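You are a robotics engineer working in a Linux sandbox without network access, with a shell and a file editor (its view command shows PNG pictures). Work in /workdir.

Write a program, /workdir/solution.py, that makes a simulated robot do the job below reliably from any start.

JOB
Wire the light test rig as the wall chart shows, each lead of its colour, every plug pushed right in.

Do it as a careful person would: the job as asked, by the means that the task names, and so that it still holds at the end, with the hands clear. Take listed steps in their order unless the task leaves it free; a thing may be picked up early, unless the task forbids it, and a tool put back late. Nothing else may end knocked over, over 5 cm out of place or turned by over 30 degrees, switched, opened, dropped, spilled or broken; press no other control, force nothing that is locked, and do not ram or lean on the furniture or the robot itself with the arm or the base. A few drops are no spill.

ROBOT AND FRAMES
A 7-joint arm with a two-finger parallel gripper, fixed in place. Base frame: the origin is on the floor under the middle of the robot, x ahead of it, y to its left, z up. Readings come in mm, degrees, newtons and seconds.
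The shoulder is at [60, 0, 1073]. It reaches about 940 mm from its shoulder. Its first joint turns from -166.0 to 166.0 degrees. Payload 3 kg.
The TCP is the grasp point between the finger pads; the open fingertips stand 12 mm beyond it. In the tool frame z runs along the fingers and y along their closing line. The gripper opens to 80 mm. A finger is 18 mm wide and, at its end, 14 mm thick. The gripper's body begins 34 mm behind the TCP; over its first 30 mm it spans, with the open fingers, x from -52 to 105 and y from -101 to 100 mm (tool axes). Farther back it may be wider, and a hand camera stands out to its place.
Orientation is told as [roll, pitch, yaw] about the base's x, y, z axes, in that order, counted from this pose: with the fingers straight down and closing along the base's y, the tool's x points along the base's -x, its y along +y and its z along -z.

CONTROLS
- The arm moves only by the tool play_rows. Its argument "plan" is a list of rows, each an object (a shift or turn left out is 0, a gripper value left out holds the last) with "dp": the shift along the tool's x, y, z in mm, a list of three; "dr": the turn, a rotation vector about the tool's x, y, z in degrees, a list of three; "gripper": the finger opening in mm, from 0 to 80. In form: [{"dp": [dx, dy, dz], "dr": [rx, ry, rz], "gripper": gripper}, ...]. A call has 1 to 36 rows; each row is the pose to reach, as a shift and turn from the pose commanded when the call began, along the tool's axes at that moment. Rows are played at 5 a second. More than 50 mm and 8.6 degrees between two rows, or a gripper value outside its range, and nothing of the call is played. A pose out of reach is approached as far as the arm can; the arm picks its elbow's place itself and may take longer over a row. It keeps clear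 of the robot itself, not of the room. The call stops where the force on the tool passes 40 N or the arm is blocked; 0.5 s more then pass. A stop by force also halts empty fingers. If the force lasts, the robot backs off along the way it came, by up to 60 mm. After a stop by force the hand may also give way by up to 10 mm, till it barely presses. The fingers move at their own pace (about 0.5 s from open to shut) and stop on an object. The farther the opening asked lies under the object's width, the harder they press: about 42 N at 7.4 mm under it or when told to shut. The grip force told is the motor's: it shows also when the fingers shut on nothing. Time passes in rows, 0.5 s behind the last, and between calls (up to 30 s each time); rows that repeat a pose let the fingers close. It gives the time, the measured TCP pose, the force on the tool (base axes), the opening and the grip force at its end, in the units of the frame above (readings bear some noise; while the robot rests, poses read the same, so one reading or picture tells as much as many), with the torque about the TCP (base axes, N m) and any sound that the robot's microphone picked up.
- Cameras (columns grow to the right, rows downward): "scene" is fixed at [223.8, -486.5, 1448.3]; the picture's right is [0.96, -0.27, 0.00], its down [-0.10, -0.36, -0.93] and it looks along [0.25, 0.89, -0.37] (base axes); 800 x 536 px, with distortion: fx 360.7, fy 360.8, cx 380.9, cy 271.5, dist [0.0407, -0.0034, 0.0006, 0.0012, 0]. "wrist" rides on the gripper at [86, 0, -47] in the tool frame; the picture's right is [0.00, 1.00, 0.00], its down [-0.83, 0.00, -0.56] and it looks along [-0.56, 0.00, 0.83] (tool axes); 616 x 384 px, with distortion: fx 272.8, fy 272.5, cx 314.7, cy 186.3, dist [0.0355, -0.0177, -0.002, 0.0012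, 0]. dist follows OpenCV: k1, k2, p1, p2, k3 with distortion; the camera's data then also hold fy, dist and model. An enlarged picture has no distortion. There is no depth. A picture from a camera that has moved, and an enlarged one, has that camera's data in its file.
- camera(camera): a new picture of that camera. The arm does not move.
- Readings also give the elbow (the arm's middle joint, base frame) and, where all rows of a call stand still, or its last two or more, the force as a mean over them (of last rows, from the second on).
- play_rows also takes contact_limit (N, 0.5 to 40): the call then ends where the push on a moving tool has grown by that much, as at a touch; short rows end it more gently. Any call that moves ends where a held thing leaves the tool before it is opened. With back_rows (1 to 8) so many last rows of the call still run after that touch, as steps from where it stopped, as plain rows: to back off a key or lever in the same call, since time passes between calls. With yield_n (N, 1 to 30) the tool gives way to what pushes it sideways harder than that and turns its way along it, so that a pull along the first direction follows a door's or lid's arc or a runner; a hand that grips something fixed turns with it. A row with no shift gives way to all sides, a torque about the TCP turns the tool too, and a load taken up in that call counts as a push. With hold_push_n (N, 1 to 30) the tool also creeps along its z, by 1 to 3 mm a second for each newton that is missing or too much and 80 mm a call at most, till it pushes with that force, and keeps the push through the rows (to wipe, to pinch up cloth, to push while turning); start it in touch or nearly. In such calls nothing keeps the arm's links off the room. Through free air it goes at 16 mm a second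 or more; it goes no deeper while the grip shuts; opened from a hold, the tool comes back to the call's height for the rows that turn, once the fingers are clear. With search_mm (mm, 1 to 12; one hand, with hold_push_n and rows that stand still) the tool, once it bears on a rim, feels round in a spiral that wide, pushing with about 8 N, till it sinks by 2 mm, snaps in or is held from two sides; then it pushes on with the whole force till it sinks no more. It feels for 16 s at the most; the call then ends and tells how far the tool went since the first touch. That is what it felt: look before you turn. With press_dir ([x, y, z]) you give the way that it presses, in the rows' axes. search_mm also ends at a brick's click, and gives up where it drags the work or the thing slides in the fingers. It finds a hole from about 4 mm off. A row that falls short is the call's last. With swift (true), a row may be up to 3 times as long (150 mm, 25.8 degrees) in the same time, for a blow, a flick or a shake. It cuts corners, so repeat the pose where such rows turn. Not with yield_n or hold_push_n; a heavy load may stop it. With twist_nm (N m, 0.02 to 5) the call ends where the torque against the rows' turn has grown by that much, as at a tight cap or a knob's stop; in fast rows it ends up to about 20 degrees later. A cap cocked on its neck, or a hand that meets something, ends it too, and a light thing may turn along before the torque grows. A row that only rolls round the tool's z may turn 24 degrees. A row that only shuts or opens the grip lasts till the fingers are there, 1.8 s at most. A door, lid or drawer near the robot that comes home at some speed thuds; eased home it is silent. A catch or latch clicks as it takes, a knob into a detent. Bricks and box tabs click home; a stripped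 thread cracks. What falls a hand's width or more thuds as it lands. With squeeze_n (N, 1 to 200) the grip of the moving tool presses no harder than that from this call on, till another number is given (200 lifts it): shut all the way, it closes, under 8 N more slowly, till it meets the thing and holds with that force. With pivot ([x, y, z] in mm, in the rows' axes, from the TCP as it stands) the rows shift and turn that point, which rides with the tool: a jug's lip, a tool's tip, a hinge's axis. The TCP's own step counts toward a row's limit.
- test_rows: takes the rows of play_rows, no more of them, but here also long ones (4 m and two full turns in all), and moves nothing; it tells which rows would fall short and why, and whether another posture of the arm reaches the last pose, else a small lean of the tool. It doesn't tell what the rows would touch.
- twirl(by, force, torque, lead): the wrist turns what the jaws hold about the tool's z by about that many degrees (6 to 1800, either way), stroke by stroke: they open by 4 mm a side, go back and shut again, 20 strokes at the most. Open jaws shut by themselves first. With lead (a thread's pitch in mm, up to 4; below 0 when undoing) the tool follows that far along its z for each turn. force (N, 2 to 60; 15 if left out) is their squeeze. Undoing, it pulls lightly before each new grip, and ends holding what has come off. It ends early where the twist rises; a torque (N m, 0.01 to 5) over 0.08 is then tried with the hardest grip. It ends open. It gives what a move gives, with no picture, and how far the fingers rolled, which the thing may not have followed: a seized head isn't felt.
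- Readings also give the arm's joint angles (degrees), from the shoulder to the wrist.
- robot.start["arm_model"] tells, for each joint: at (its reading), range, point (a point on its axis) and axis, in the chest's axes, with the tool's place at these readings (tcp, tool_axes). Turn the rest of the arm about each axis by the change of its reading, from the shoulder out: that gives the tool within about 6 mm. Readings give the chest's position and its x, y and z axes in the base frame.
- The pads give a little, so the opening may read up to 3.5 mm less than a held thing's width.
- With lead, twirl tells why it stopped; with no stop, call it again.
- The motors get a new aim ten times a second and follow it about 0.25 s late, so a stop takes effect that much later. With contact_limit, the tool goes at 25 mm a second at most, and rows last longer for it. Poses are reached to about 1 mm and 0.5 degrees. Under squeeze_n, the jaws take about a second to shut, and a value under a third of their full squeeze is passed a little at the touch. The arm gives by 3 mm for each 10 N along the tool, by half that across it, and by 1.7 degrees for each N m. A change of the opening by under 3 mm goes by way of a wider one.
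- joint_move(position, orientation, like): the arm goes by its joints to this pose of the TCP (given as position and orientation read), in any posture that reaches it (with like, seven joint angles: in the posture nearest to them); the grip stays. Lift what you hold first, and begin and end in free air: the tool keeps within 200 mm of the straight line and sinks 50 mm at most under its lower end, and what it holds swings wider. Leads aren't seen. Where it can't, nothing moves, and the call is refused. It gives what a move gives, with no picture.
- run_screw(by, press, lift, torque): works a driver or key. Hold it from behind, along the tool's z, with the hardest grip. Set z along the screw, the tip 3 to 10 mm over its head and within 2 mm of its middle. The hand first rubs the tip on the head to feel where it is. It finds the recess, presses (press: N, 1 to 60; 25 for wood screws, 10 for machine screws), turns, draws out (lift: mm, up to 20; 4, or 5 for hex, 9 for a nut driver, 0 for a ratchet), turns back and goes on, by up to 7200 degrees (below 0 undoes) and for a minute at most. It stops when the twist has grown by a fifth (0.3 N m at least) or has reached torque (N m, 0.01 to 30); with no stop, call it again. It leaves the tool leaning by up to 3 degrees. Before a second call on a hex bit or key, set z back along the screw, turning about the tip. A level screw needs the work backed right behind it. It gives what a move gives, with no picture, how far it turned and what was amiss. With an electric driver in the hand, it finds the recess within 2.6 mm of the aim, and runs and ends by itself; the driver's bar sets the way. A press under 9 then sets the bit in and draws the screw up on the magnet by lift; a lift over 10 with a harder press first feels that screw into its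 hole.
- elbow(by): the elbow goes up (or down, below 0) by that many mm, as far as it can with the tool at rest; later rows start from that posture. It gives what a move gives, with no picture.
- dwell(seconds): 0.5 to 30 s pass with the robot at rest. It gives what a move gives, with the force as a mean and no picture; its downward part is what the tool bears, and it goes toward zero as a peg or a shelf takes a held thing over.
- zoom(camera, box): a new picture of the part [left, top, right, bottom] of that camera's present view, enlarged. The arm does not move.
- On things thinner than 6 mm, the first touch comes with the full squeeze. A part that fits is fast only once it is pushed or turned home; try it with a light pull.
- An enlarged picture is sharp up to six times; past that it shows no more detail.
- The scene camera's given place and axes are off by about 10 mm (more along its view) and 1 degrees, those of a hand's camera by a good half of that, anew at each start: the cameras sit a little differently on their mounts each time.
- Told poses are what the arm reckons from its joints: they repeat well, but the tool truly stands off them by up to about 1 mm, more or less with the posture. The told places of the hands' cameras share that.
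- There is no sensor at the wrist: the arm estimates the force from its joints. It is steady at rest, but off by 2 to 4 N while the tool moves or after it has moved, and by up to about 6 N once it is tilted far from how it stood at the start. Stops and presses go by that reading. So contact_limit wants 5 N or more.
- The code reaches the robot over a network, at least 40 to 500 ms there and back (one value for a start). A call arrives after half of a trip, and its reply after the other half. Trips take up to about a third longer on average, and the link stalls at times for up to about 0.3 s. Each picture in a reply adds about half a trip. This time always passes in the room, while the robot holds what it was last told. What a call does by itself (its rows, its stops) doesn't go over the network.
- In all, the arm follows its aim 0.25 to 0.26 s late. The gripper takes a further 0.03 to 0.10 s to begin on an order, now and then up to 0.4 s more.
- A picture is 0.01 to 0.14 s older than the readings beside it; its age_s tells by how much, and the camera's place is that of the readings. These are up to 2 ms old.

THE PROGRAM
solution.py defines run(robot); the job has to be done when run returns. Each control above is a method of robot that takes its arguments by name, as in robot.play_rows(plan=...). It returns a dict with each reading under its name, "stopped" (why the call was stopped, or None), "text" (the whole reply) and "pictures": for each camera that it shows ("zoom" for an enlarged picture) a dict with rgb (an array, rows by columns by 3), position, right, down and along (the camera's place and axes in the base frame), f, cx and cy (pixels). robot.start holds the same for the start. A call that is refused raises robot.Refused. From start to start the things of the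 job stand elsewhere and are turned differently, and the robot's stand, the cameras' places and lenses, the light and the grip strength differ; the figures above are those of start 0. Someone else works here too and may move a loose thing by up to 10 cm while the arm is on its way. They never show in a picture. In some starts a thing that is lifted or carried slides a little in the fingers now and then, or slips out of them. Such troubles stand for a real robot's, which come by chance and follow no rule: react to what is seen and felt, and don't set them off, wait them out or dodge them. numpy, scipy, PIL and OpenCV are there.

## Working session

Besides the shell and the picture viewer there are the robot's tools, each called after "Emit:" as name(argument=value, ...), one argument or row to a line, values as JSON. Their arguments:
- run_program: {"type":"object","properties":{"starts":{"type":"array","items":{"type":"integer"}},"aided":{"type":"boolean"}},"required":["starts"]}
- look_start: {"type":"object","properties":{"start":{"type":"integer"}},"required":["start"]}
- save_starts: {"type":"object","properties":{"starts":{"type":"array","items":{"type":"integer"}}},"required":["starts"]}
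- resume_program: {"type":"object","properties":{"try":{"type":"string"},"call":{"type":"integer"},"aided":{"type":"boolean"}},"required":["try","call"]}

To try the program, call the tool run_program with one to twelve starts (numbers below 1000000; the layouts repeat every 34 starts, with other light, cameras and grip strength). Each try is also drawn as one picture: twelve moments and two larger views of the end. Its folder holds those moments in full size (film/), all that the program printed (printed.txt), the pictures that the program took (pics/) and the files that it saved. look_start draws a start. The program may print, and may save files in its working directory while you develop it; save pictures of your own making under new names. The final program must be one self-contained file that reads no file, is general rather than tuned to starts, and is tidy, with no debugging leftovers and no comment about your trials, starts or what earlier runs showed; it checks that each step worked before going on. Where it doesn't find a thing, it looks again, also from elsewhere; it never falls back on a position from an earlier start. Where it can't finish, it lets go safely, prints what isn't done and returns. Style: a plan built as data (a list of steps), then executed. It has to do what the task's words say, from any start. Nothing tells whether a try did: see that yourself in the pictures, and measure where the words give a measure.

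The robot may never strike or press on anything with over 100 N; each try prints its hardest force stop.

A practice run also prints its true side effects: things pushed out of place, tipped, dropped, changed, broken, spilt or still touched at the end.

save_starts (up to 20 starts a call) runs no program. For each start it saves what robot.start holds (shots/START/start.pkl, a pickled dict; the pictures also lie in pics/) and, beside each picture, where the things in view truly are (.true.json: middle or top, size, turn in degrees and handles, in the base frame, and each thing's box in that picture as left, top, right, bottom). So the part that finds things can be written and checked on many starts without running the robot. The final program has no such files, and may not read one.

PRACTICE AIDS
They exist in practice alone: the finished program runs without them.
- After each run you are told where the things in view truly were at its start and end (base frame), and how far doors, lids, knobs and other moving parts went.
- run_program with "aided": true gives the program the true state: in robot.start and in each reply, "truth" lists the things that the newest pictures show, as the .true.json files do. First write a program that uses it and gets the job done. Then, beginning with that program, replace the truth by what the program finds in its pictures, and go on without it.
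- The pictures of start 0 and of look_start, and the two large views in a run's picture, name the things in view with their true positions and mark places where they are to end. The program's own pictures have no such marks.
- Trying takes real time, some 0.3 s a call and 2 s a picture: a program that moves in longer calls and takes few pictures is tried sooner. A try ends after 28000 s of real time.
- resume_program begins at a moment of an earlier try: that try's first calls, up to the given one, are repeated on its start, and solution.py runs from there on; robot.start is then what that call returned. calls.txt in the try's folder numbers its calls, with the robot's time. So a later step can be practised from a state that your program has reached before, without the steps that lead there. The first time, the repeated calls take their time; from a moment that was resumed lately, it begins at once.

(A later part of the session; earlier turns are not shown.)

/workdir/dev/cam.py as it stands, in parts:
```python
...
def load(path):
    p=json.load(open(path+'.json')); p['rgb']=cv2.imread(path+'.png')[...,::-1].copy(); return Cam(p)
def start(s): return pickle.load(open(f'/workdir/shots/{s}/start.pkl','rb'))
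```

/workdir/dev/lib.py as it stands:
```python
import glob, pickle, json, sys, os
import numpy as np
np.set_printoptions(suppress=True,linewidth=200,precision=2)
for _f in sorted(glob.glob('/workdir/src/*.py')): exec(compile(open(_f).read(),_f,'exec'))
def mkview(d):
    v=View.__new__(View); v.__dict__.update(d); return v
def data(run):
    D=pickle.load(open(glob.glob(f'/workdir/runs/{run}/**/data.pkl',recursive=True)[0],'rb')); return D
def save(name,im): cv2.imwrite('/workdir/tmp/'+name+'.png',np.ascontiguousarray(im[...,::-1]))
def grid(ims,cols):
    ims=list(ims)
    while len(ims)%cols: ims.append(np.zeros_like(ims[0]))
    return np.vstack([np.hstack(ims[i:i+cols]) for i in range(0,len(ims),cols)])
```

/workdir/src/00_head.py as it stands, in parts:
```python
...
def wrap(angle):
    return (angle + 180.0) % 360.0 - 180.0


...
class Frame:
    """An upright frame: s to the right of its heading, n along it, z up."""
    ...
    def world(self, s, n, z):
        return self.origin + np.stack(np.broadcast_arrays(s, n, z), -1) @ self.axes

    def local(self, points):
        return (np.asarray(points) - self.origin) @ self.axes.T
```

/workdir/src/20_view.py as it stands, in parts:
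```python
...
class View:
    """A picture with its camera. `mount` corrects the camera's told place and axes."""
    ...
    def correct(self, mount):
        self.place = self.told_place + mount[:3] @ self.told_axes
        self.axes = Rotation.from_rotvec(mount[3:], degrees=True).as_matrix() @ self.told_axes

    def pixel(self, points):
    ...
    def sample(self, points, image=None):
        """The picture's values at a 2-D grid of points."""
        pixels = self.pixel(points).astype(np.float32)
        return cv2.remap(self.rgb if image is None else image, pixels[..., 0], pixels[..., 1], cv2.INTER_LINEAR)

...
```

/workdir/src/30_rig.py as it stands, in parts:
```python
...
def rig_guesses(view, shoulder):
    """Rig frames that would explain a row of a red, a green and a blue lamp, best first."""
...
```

```bash
cd /workdir; cat dev/ex3.py; cat dev/kin.py; cat > dev/t1.py <<'E'
exec(open('dev/lib.py').read())
ims=[]
for st in (0,6,12,23):
    D=data(f'007_start{st}')
    ims.append(mkview(D['views'][4]).rgb[::-1,::-1]); ims.append(mkview(D['views'][3]).rgb[::-1,::-1])
save('a',grid(ims,2))
E
python dev/t1.py
```

```text
def hv(h): return np.array([np.cos(np.radians(h)),np.sin(np.radians(h)),0])
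Z=np.array([0,0,1.])
def run(robot):
    a=Arm(robot)
    n=hv(44.8); u=hv(-45.2); O=np.array([529.2,500.9,740.])
    def show(t,r): print(t,r['position'],r['orientation'],r['joint angles'],r['ft_force'],r['gripper_width'],r['grip_force'],r['stopped'],[ (k,v) for k,v in r.items() if k not in ('stopped','text','clock','position','orientation','ft_force','wrist_torque','gripper_width','grip_force','joint angles','elbow',"joints allow a turn about the tool's z of",'chest position','chest axes','truth','pictures')])
    def snap():
        r=robot.zoom(camera='scene',box=[380,190,640,360])
        for t in r['truth']:
            if 'red barrel' in t['name']: print('   ',t)
    LEAN=15
    def G(h): return toolR(h+180,-LEAN)
    def turn(p0,h0,p1,h1,k=12): return [(p0+(p1-p0)*i/k,G(h0+(h1-h0)*i/k)) for i in range(1,k+1)]
    c=np.array([377,302,747.]); h=239
    p=c-4*hv(h)+Z*7.5
    show('above',a.go(turn(a.p,0,p+Z*80,h),grip=34))
    robot.camera(camera='wrist')
    show('down',a.go([(p+Z*15,G(h))])); show('down',a.go([(p,G(h))],step=5,contact_limit=8))
    robot.camera(camera='wrist')
    show('shut',a.go([(a.p,a.R)]*4,grip=0))
    robot.zoom(camera='wrist',box=[234,284,394,384])
    show('lift',a.go([(p+Z*45,G(h))],step=15)); snap()
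    robot.zoom(camera='wrist',box=[234,284,394,384])
    q=O-n*160+Z*60
    T=turn(a.p,h,q,45,24)
    for i in range(4):
        show('turn',a.go(T[i*6:i*6+6])); snap()
    robot.camera(camera='wrist')
    q=O-n*(28+25)+Z*(40+7.5)
    show('pre',a.go([(q,G(44.8))],step=20)); snap()
    robot.camera(camera='wrist')
    robot.zoom(camera='wrist',box=[234,284,394,384])
    show('touch',a.go([(q+n*45,G(44.8))],step=5,contact_limit=6)); snap()
    a.p=np.array(a.last['position'])
    r=robot.play_rows(plan=[{}]*10,hold_push_n=20,search_mm=5,press_dir=(a.R.T@n).tolist()); print(r['text']); snap()
    robot.zoom(camera='wrist',box=[234,284,394,384])
    a.p=np.array(r['position']); a.R=rmat(r['orientation'])
    show('open',a.go([(a.p,a.R)]*4,grip=26)); 
    show('up',a.go([(a.p+Z*60-n*20,a.R)])); snap()
    show('up',a.go([(O-n*70+Z*120,toolR(225,10))],grip=80)); snap()
    robot.camera(camera='wrist')
import numpy as np
from scipy.spatial.transform import Rotation as Rot
from scipy.optimize import least_squares
class Kin:
    def __init__(s,st):
        m=st['arm_model']; s.q0=np.array(m['at']); s.rng=np.array(m['range']); s.pt=np.array(m['point'])+np.array(st['chest position']); s.ax=np.array(m['axis'])
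        s.tcp=np.array(m['tcp'])+np.array(st['chest position']); s.R=np.array(m['tool_axes']).T
    def fk(s,q):
        R=np.eye(3); t=np.zeros(3); P=[]; A=[]
        Q=Rot.from_rotvec(s.ax*np.radians(q-s.q0)[:,None]).as_matrix()
        for i in range(7):
            P.append(R@s.pt[i]+t); A.append(R@s.ax[i])
            t=t+R@(s.pt[i]-Q[i]@s.pt[i]); R=R@Q[i]
        return R@s.tcp+t,R@s.R,np.array(P),np.array(A)
    def ik(s,p,R,q,q3=0):
        def res(q):
            a,B,_,_=s.fk(q); return np.r_[a-p,Rot.from_matrix(B@R.T).as_rotvec()*300,(q[2]-q3)*.3]
        r=least_squares(res,q); return r.x,np.abs(r.fun).max()
```

View /workdir/tmp/a.png

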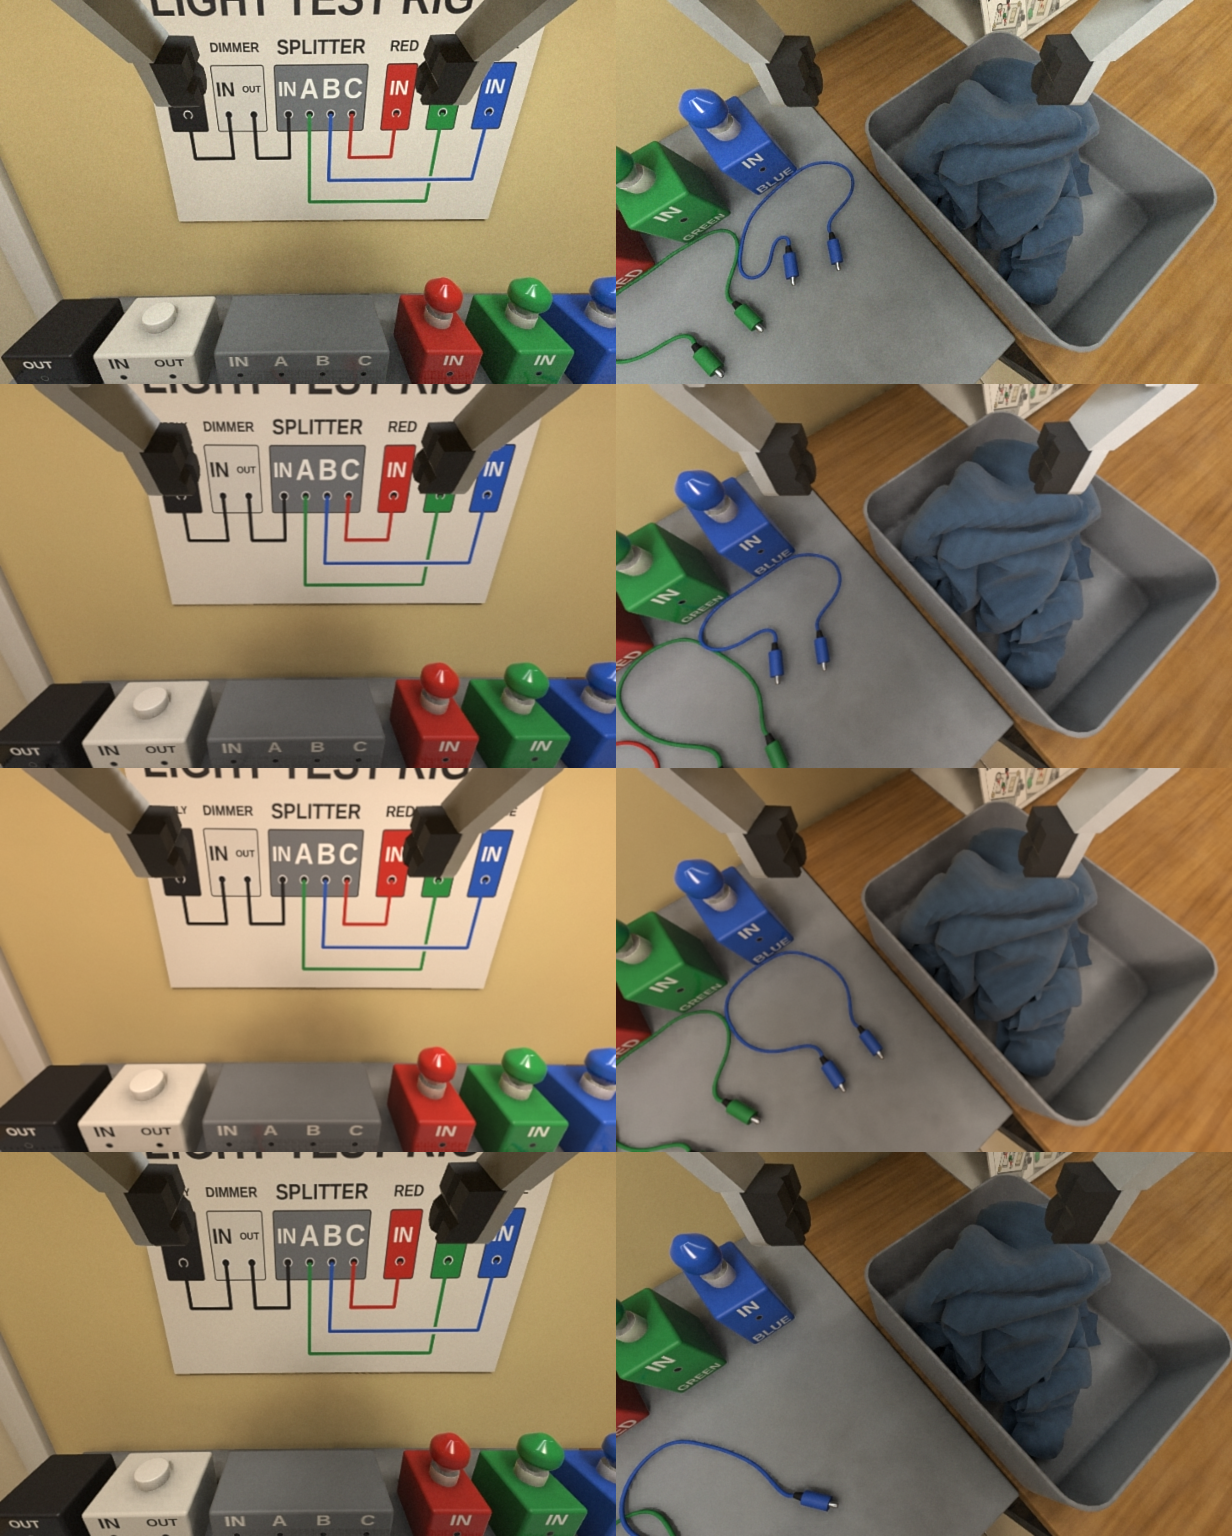

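View /workdir/start0/pics/000_scene.png

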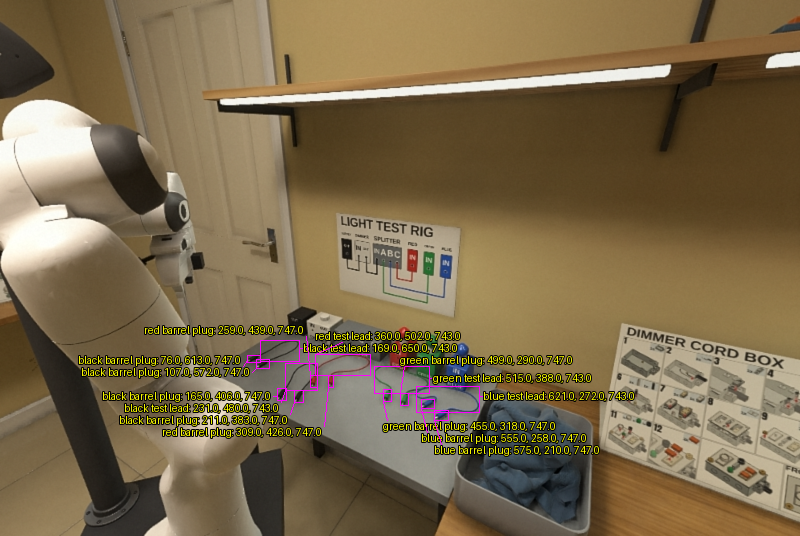

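```bash
cd /workdir; cat > dev/t2.py <<'E'
exec(open('dev/lib.py').read())
D=data('007_start0'); rig=Frame(*D['rig'])
def ortho(v,z,s0=-500,s1=700,n0=-400,n1=150):
    S,N=np.meshgrid(np.arange(s0,s1,1.),np.arange(n1,n0,-1.))
    im=v.sample(rig.world(S,N,z)).copy()
    for s in range(s0,s1,100):
        cv2.line(im,(s-s0,0),(s-s0,im.shape[0]),(255,255,0),1); cv2.putText(im,str(s),(s-s0+2,12),0,.4,(255,255,255))
    for n in range(n0,n1,100):
        cv2.line(im,(0,n1-n),(im.shape[1],n1-n),(255,255,0),1); cv2.putText(im,str(n),(2,n1-n-2),0,.4,(255,255,255))
    return im
V=[mkview(v) for v in D['views']]
save('a',grid([ortho(V[0],0),ortho(V[2],0),ortho(V[3],0)],1))
# triangulate bin rim: ortho at several heights from two views
ims=[]
for z in (80,100,120):
    ims.append((ortho(V[2],z,300,700).astype(int)+ortho(V[3],z,300,700))//2)
save('b',grid(ims,3).astype(np.uint8))
S,Z=np.meshgrid(np.arange(-300,300,.5),np.arange(500,150,-.5))
save('c',V[4].sample(rig.world(S,122,Z)))
E
python dev/t2.py
```

```text
(no output)
```

View /workdir/tmp/a.png

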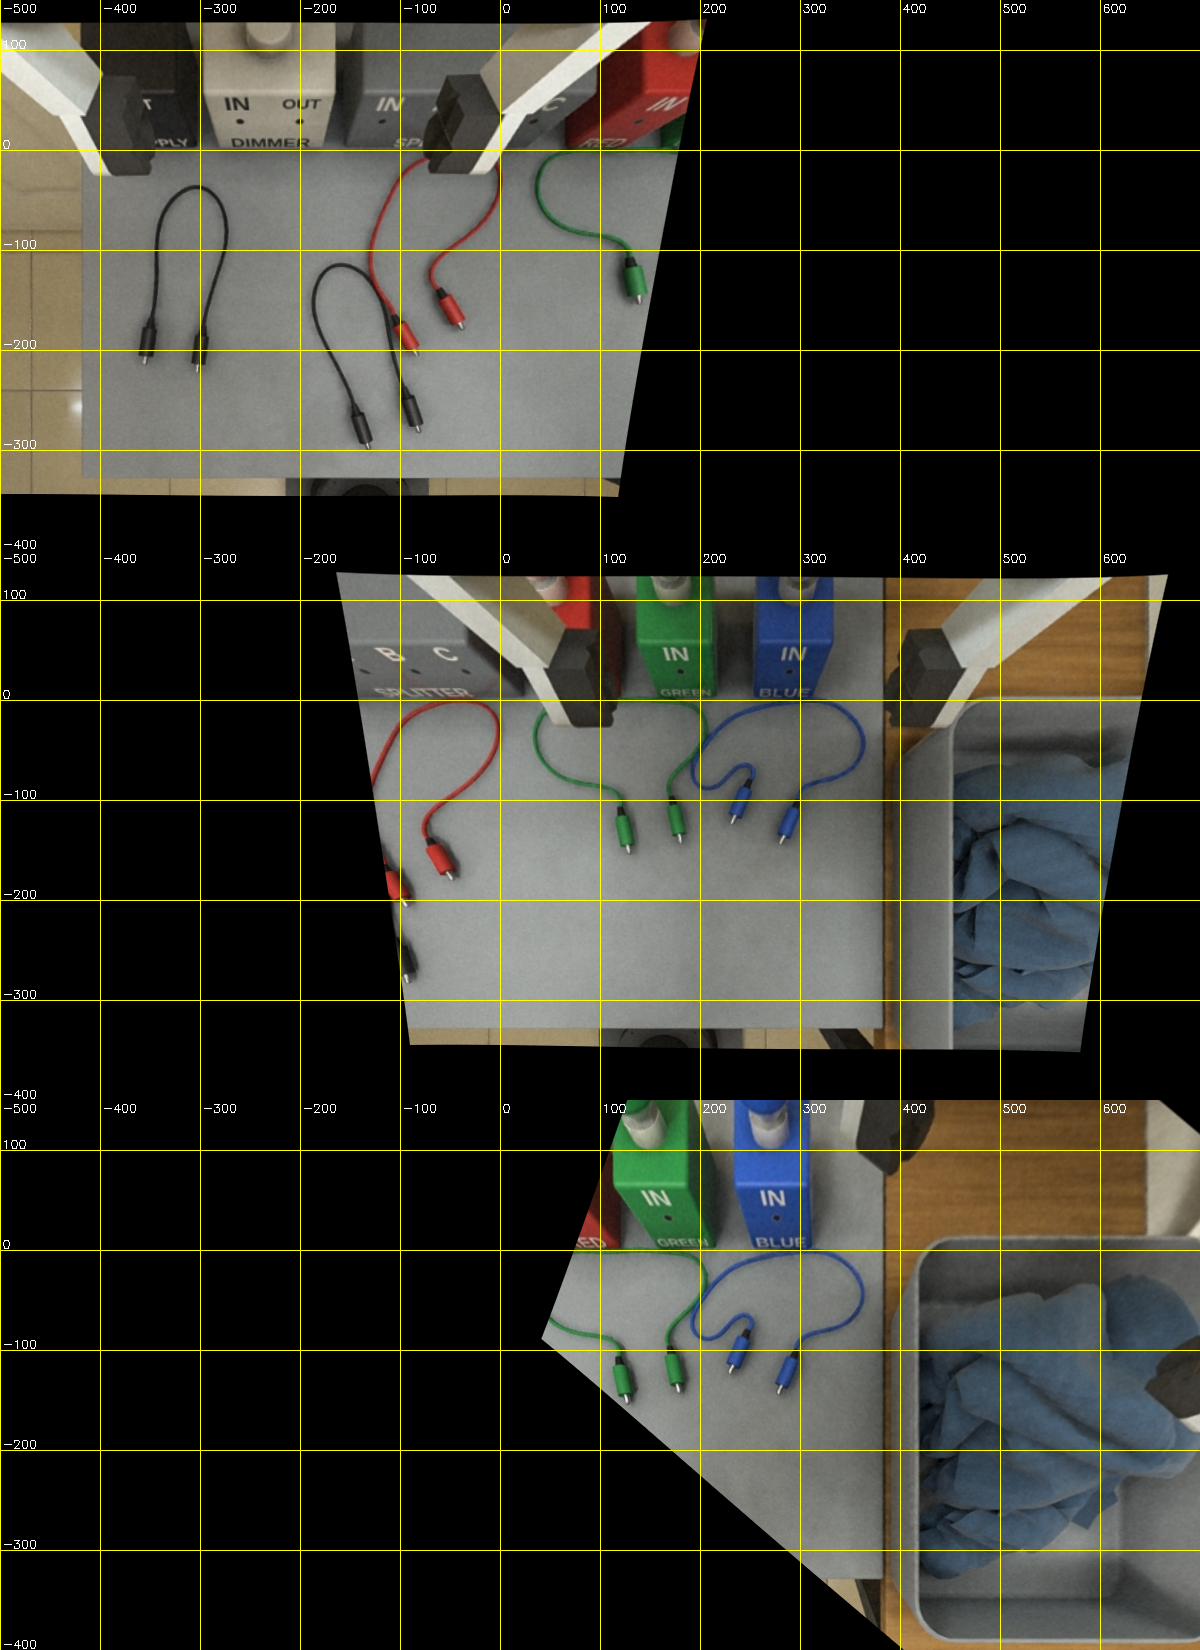

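View /workdir/tmp/b.png

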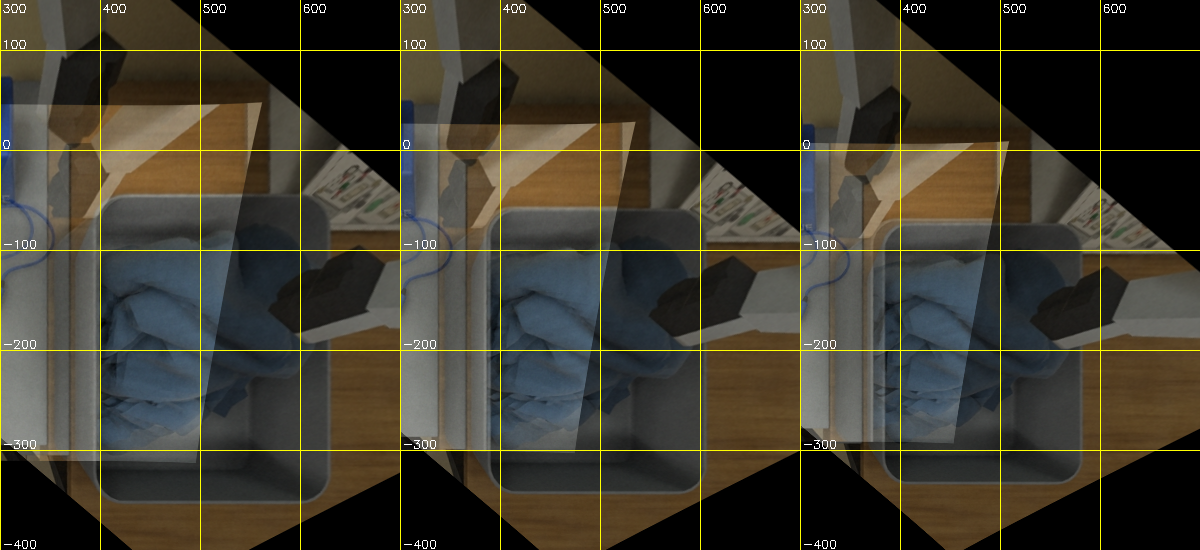

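View /workdir/tmp/c.png

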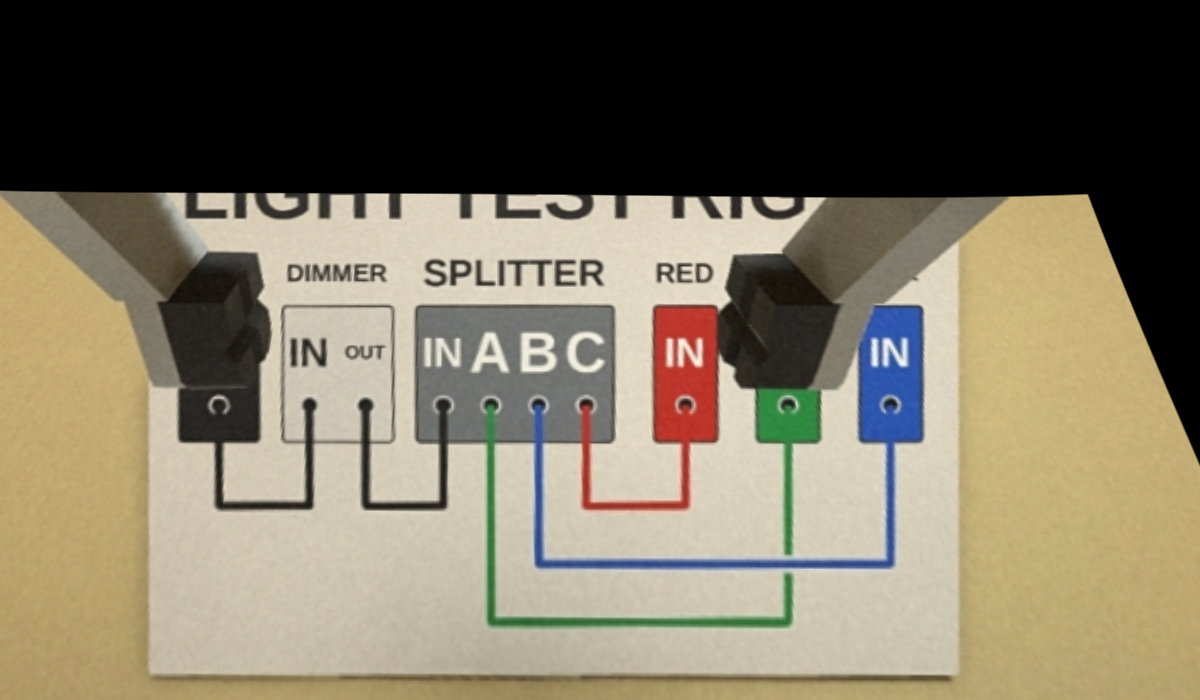

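```bash
cd /workdir; cat shots/0/pics/*scene.true.json | head -c 2500; ls shots/0 shots/0/pics; cat runs/007_start0/printed.txt | tail -40 | cut -c1-200
```

```text
{"time_s": 0.0, "things": [{"name": "black test lead", "centre": [169.0, 650.0, 743.0], "corners": [[125.0, 585.0, 747.0], [224.0, 665.0, 742.0], [204.0, 696.0, 742.0], [94.0, 626.0, 747.0]], "top_z": 747.0, "box": [260, 340, 299, 361]}, {"name": "black barrel plug", "centre": [76.0, 613.0, 747.0], "size": [14.0, 14.0, 48.0], "yaw": 127.0, "tilt": 90, "foot_top_z": [740.0, 754.0], "box": [247, 355, 260, 362]}, {"name": "black barrel plug", "centre": [107.0, 572.0, 747.0], "size": [14.0, 14.0, 48.0], "yaw": 127.0, "tilt": 90, "foot_top_z": [740.0, 754.0], "box": [256, 359, 269, 368]}, {"name": "black test lead", "centre": [231.0, 480.0, 743.0], "corners": [[175.0, 425.0, 747.0], [221.0, 403.0, 747.0], [272.0, 520.0, 742.0], [241.0, 538.0, 742.0]], "top_z": 747.0, "box": [285, 363, 317, 390]}, {"name": "black barrel plug", "centre": [165.0, 406.0, 747.0], "size": [14.0, 14.0, 48.0], "yaw": 154.0, "tilt": 90, "foot_top_z": [740.0, 754.0], "box": [277, 388, 286, 400]}, {"name": "black barrel plug", "centre": [211.0, 383.0, 747.0], "size": [14.0, 14.0, 48.0], "yaw": 154.0, "tilt": 90, "foot_top_z": [740.0, 754.0], "box": [294, 390, 303, 402]}, {"name": "green test lead", "centre": [515.0, 388.0, 743.0], "corners": [[446.0, 417.0, 742.0], [511.0, 308.0, 747.0], [591.0, 350.0, 742.0], [483.0, 461.0, 742.0]], "top_z": 747.0, "box": [374, 366, 429, 393]}, {"name": "green barrel plug", "centre": [455.0, 318.0, 747.0], "size": [14.0, 14.0, 48.0], "yaw": 147.0, "tilt": 90, "foot_top_z": [740.0, 754.0], "box": [383, 389, 391, 401]}, {"name": "green barrel plug", "centre": [499.0, 290.0, 747.0], "size": [14.0, 14.0, 48.0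], "yaw": 147.0, "tilt": 90, "foot_top_z": [740.0, 754.0], "box": [400, 393, 408, 405]}, {"name": "blue test lead", "centre": [621.0, 272.0, 743.0], "corners": [[653.0, 206.0, 742.0], [694.0, 233.0, 742.0], [607.0, 325.0, 742.0], [539.0, 304.0, 742.0]], "top_z": 747.0, "box": [416, 386, 479, 412]}, {"name": "blue barrel plug", "centre": [555.0, 258.0, 747.0], "size": [14.0, 14.0, 48.0], "yaw": 112.0, "tilt": 90, "foot_top_z": [740.0, 754.0], "box": [421, 399, 434, 408]}, {"name": "blue barrel plug", "centre": [575.0, 210.0, 747.0], "size": [14.0, 14.0, 48.0], "yaw": 112.0, "tilt": 90, "foot_top_z": [740.0, 754.0], "box": [434, 410, 448, 420]}, {"name": "red test lead", "centre": [360.0, 502.0, 743.0], "corners": [[264.0, 460.0, 747.0], [440.0, 484.0, 742.0], [416.0, 540.0, 742.0], [281.0, 507.0, 745.0]], "top_z": 747.0, "box": [315, 354, 370, 375]}, {"nashots/0:
pics
start.pkl

shots/0/pics:
000_scene.json
000_scene.png
000_scene.true.json
000_wrist.json
000_wrist.png
000_wrist.true.json
7 7 5 6 5 6 {'supply OUT': -340.0, 'dimmer IN': -255.9, 'dimmer OUT': -203.8, 'splitter IN': -132.0, 'splitter A': -88.0, 'splitter B': -44.0, 'splitter C': 0.1, 'red IN': 92.0, 'green IN': 186.9, 'bl
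Frame(origin=array([459.4497574 , 500.47742019, 739.99441988]), heading=np.float64(44.99234663427085)) [ 4.95 -0.56 -5.9   0.62  0.18 -0.41] 0.13707902550640186
```

```bash
cd /workdir; cat > dev/t3.py <<'E'
exec(open('dev/lib.py').read())
out={}
for st in range(34):
    S=pickle.load(open(f'shots/{st}/start.pkl','rb'))
    T=json.load(open(f'shots/{st}/pics/000_scene.true.json'))['things']
    P=[t for t in T if 'plug' in t['name']]
    v=View(S['pictures']['scene'])
    def res(m):
        v.correct(m); return np.r_[np.concatenate([v.pixel(t['centre'])-[(t['box'][0]+t['box'][2])/2,(t['box'][1]+t['box'][3])/2] for t in P]),m[:3]/15,m[3:]/1.5]
    v.correct(optimize.least_squares(res,np.zeros(6),loss='soft_l1').x)
    sh=np.array([60,0,1073.])
    rig=rig_guesses(v,sh)[0]; rig.heading=round(rig.heading/45)*45
    known=glob.glob(f'runs/00[67]_start{st}/data.pkl'); e=''
    if known:
        r=Frame(*pickle.load(open(known[0],'rb'))['rig']); e=str(r.local(rig.origin)[:2].round()); rig=r
    else: rig=Frame(rig.world(0,0,0),rig.heading)
    out[st]=(rig.origin,rig.heading)
    row=[]
    for t in sorted(P,key=lambda t:rig.local(t['centre'])[0]):
        s,n,z=rig.local(t['centre']); row.append(f"{t['name'][0] if t['name'][:3]!='bla' else 'k'}{s:.0f},{n:.0f},{wrap(t['yaw']+90-rig.heading-180):.0f}")
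    print(st,rig.heading.__round__(),rig.local(sh)[:2].round(),e,' '.join(row))
pickle.dump(out,open('tmp/rigs.pkl','wb'))
E
python dev/t3.py
```

```text
0 44 [  17. -629.] [-58. -17.] k-410,-189,-7 k-359,-196,-7 k-200,-270,20 r-158,-180,31 k-151,-253,20 r-114,-153,31 g66,-124,13 g116,-112,13 b178,-94,-22 b227,-114,-22
1 0 [  78. -719.] [1. 0.] k-346,-242,2 k-295,-240,2 k-240,-130,-28 k-194,-155,-30 r-54,-161,31 r-10,-134,31 g115,-159,-5 g167,-163,-5 b224,-196,-18 b274,-211,-18
2 45 [  71. -637.] [-8.  7.] k-324,-199,-29 k-278,-224,-29 k-146,-222,-27 k-100,-245,-27 r-31,-186,24 r16,-166,24 g90,-121,-10 g141,-130,-10 b288,-252,33 b332,-224,33
3 45 [ -36. -607.]  k-396,-216,0 k-345,-216,0 k-219,-92,-6 k-168,-97,-6 r-55,-155,-13 r-4,-165,-13 g22,-244,-3 g74,-247,-3 b271,-174,-15 b322,-187,-15
4 45 [  22. -687.] [  7. -27.] k-310,-251,-8 k-258,-259,-8 k-184,-206,-1 k-131,-207,-1 r-17,-262,14 r33,-250,14 g40,-165,6 g91,-159,6 b224,-185,-17 b274,-201,-17
5 45 [  20. -710.]  k-309,-243,-21 k-260,-262,-21 k-175,-143,8 k-124,-137,8 r-58,-194,24 r-11,-173,24 g37,-181,-15 g87,-195,-16 b187,-257,9 b238,-250,9
6 0 [  79. -719.] [  5. -19.] k-292,-169,33 k-248,-141,33 k-195,-150,-3 k-144,-153,-3 r-72,-227,-31 r-27,-253,-31 g123,-184,-6 g174,-189,-6 b219,-109,-25 b266,-131,-25
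7 45 [  72. -738.] [  6. -38.] k-365,-191,-0 k-314,-192,-0 k-277,-265,36 k-235,-234,36 r-131,-280,11 r-80,-270,11 g85,-231,-35 g127,-261,-35 b290,-164,34 b332,-136,34
8 45 [  54. -655.]  k-370,-229,-16 k-321,-243,-16 k-246,-109,11 k-195,-99,11 r-95,-153,6 r-44,-148,6 g53,-145,35 g96,-115,35 b154,-220,-10 b205,-230,-10
9 45 [  78. -655.]  k-283,-242,-34 k-241,-269,-29 k-141,-244,15 k-90,-241,16 r10,-259,-19 r59,-276,-19 g60,-192,1 g112,-192,1 b169,-271,26 b215,-250,26
10 45 [  84. -703.]  k-301,-139,21 k-252,-121,21 k-182,-261,-8 k-131,-268,-8 r-77,-203,-35 r-35,-233,-35 g111,-171,21 g159,-152,21 b242,-143,-6 b293,-149,-6
11 45 [  63. -661.]  k-278,-150,-2 k-226,-152,-2 k-216,-242,11 k-165,-232,11 r-52,-198,-24 r-6,-226,-31 g67,-176,32 g105,-156,37 b256,-190,33 b300,-162,33
12 45 [  72. -638.] [0. 7.] k-293,-156,-10 k-242,-165,-10 k-185,-131,11 k-134,-121,11 r-49,-131,-15 r1,-145,-15 g117,-162,24 g164,-142,24 b257,-174,0 b308,-173,0
13 45 [  11. -684.]  k-297,-215,16 k-249,-198,11 k-180,-199,36 k-141,-171,37 r25,-206,-27 r69,-232,-29 g135,-213,8 g180,-198,7 b260,-118,-39 b301,-149,-39
14 45 [  32. -696.]  k-272,-192,-20 k-224,-210,-20 k-151,-229,-2 r-101,-134,-18 k-98,-232,-2 r-52,-150,-18 g123,-224,3 g174,-221,3 b293,-248,-12 b343,-259,-12
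15 45 [ 172. -638.] [ 16. -25.] k-309,-223,20 k-260,-206,20 k-179,-185,-22 k-131,-204,-22 r-76,-141,25 r-30,-119,25 g91,-222,28 g136,-198,28 b241,-246,-35 b283,-276,-35
16 45 [  21. -587.] [ 10. -23.] k-284,-169,34 k-241,-140,34 k-214,-213,-1 k-165,-213,1 r-117,-220,19 r-67,-203,18 g122,-270,-12 g173,-280,-12 b205,-156,36 b247,-125,36
17 45 [ 127. -704.]  k-322,-257,-26 k-276,-280,-26 k-179,-228,16 k-129,-213,17 r-84,-221,-6 r-32,-226,-6 g70,-255,-32 g114,-282,-31 b169,-286,-4 b219,-280,-1
18 45 [ -35. -607.]  k-366,-154,15 k-316,-141,15 k-166,-132,-29 k-120,-157,-29 r-34,-141,-18 r14,-157,-18 g107,-228,-15 g156,-242,-18 b283,-167,25 b331,-147,27
19 45 [ -25. -653.]  k-274,-195,23 k-226,-176,23 k-191,-266,-11 k-140,-276,-11 r-13,-198,-22 r16,-222,-26 g93,-291,14 g142,-273,14 b197,-169,27 b243,-145,27
20 45 [  70. -611.]  k-329,-147,-24 k-281,-168,-24 k-148,-184,-2 r-122,-272,1 k-96,-186,-2 r-71,-271,1 g130,-268,38 g171,-236,38 b225,-213,2 b277,-211,2
21 45 [  25. -749.]  k-370,-227,-10 k-318,-236,-10 k-195,-137,-1 k-143,-138,-1 r-94,-229,-35 r-51,-258,-35 g84,-194,-35 g125,-222,-25 b219,-247,-11 b269,-258,-9
22 45 [ 128. -697.]  k-344,-189,-13 k-293,-199,-13 k-241,-182,12 k-190,-180,13 r-104,-166,7 r-53,-160,7 g120,-279,-17 g169,-294,-17 b239,-229,-18 b287,-245,-18
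23 45 [ 122. -688.] [  7. -31.] k-342,-236,-24 k-293,-270,-27 k-240,-248,33 k-198,-219,31 r-108,-290,2 r-56,-288,2 g40,-282,4 g89,-278,14 b177,-227,35 b219,-197,37
24 45 [ -16. -742.]  k-267,-129,18 k-218,-113,18 k-180,-187,23 k-132,-166,23 r-63,-115,-26 r-17,-138,-26 g106,-184,-14 g156,-196,-14 b303,-194,-35 b346,-224,-35
25 45 [ 108. -659.]  k-346,-192,-13 k-294,-200,-15 k-246,-130,18 k-198,-128,9 r-37,-191,-10 r14,-201,-10 g123,-225,-4 g174,-229,-4 b195,-91,-7 b253,-91,-1
26 45 [  22. -738.] [-28.  22.] k-365,-291,1 k-314,-290,1 k-235,-120,-36 k-192,-149,-36 r-100,-173,34 r-56,-144,34 g110,-133,36 g152,-103,36 b294,-263,23 b342,-243,23
27 45 [  63. -665.]  k-381,-120,21 k-332,-102,21 k-158,-224,17 k-108,-209,17 r-93,-135,11 r-42,-125,11 g122,-257,9 g173,-248,9 b226,-126,-11 b277,-136,-11
28 45 [  22. -643.]  k-311,-221,32 k-267,-194,32 k-169,-158,23 k-122,-137,23 r-43,-190,-10 r8,-199,-10 g104,-180,32 g148,-154,32 b300,-156,10 b351,-147,10
29 45 [ 124. -693.]  k-376,-220,-34 k-333,-249,-34 k-167,-152,32 k-122,-124,32 r-58,-258,24 r-10,-237,24 g130,-159,16 g180,-146,16 b282,-247,-31 b325,-273,-31
30 45 [  13. -641.]  k-319,-103,-4 k-267,-106,-4 k-205,-220,23 k-157,-199,23 r-54,-113,-32 r-9,-141,-33 g114,-149,-38 g150,-187,-33 b260,-197,22 b307,-181,19
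31 45 [  11. -650.]  k-325,-138,17 k-275,-123,17 k-182,-251,7 k-131,-244,7 r-52,-157,4 r-1,-154,4 g42,-142,26 g89,-119,26 b140,-228,9 b190,-220,8
32 45 [   8. -640.]  k-350,-153,-28 k-304,-177,-28 k-219,-107,15 k-169,-93,15 r-74,-211,-25 r-27,-234,-26 g74,-72,11 g126,-63,11 b211,-103,26 b257,-80,26
33 0 [  80. -720.] [ 17. -31.] k-299,-132,-5 k-248,-137,-5 k-231,-217,35 k-189,-188,35 r-72,-139,-4 r-20,-142,-4 g107,-161,-10 g158,-170,-10 b206,-194,8 b257,-186,8
```

```bash
cd /workdir; cat > dev/t4.py <<'E'
exec(open('dev/lib.py').read())
runs=sorted(glob.glob('runs/00[67]_start*'))
ims=[]
for r in runs:
    D=data(r[5:]); rig=Frame(*D['rig']); st=r.split('start')[1]
    T=[t for t in json.load(open(f'shots/{st}/pics/000_scene.true.json'))['things'] if 'plug' in t['name']]
    V=[mkview(v) for v in D['views'][:3]]
    row=[];txt=[]
    for t in sorted(T,key=lambda t:t['name']):
        v=min(V,key=lambda v:np.linalg.norm(v.place-t['centre']))
        f=Frame(np.array(t['centre']),t['yaw']+90)
        S,N=np.meshgrid(np.arange(-20,20,1/3),np.arange(34,-42,-1/3))
        im=v.sample(f.world(S,N,0)); row.append(im)
        body=np.median(im[(abs(S)<5)&(abs(N)<11)],0); bg=np.median(im[abs(S)>13],0)
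        txt.append((body/bg).round(2))
    print(st,bg,*txt[::2])
    ims.append(np.hstack(row))
save('a',np.vstack(ims[:7]))
E
python dev/t4.py
```

```text
0 [135. 133. 129.] [1.01 1.   1.01] [0.99 0.99 0.99] [1.17 1.13 1.17] [1.02 1.02 1.02] [1.04 1.04 1.05]
1 [100.  96.  89.] [0.38 0.37 0.37] [0.35 0.34 0.32] [0.43 0.66 1.27] [0.44 1.01 0.55] [1.29 0.39 0.34]
4 [131. 121. 113.] [0.4  0.38 0.38] [0.38 0.37 0.35] [0.44 0.66 1.27] [0.45 0.99 0.55] [1.27 0.45 0.41]
0 [144. 146. 143.] [0.36 0.35 0.35] [0.4  0.38 0.38] [0.43 0.65 1.28] [0.42 0.98 0.54] [1.31 0.43 0.37]
12 [137. 127. 118.] [0.37 0.36 0.34] [0.33 0.31 0.3 ] [0.46 0.68 1.28] [0.46 0.93 0.54] [1.34 0.42 0.37]
15 [113. 109. 103.] [0.36 0.34 0.34] [0.35 0.34 0.33] [0.4  0.63 1.23] [0.46 0.95 0.55] [1.33 0.4  0.34]
16 [136. 132. 123.] [0.36 0.36 0.34] [0.41 0.4  0.4 ] [0.44 0.68 1.31] [0.44 0.95 0.53] [1.3  0.49 0.45]
2 [121. 121. 114.] [0.34 0.33 0.32] [0.35 0.33 0.32] [0.49 0.71 1.32] [0.41 0.98 0.51] [1.3  0.41 0.36]
23 [137. 132. 125.] [0.36 0.34 0.34] [0.42 0.4  0.39] [0.42 0.62 1.2 ] [0.42 0.95 0.51] [1.32 0.43 0.38]
26 [111. 110. 106.] [0.4  0.39 0.39] [0.34 0.32 0.31] [0.46 0.68 1.3 ] [0.45 1.   0.55] [1.27 0.39 0.33]
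33 [122. 116. 109.] [0.35 0.34 0.32] [0.38 0.36 0.35] [0.47 0.7  1.31] [0.44 0.97 0.54] [1.32 0.41 0.36]
6 [120. 116. 112.] [0.33 0.32 0.31] [0.35 0.34 0.33] [0.44 0.68 1.33] [0.46 0.98 0.57] [1.24 0.4  0.35]
7 [148. 147. 142.] [0.37 0.36 0.36] [0.39 0.39 0.37] [0.44 0.65 1.26] [0.42 0.95 0.52] [1.27 0.43 0.38]
```

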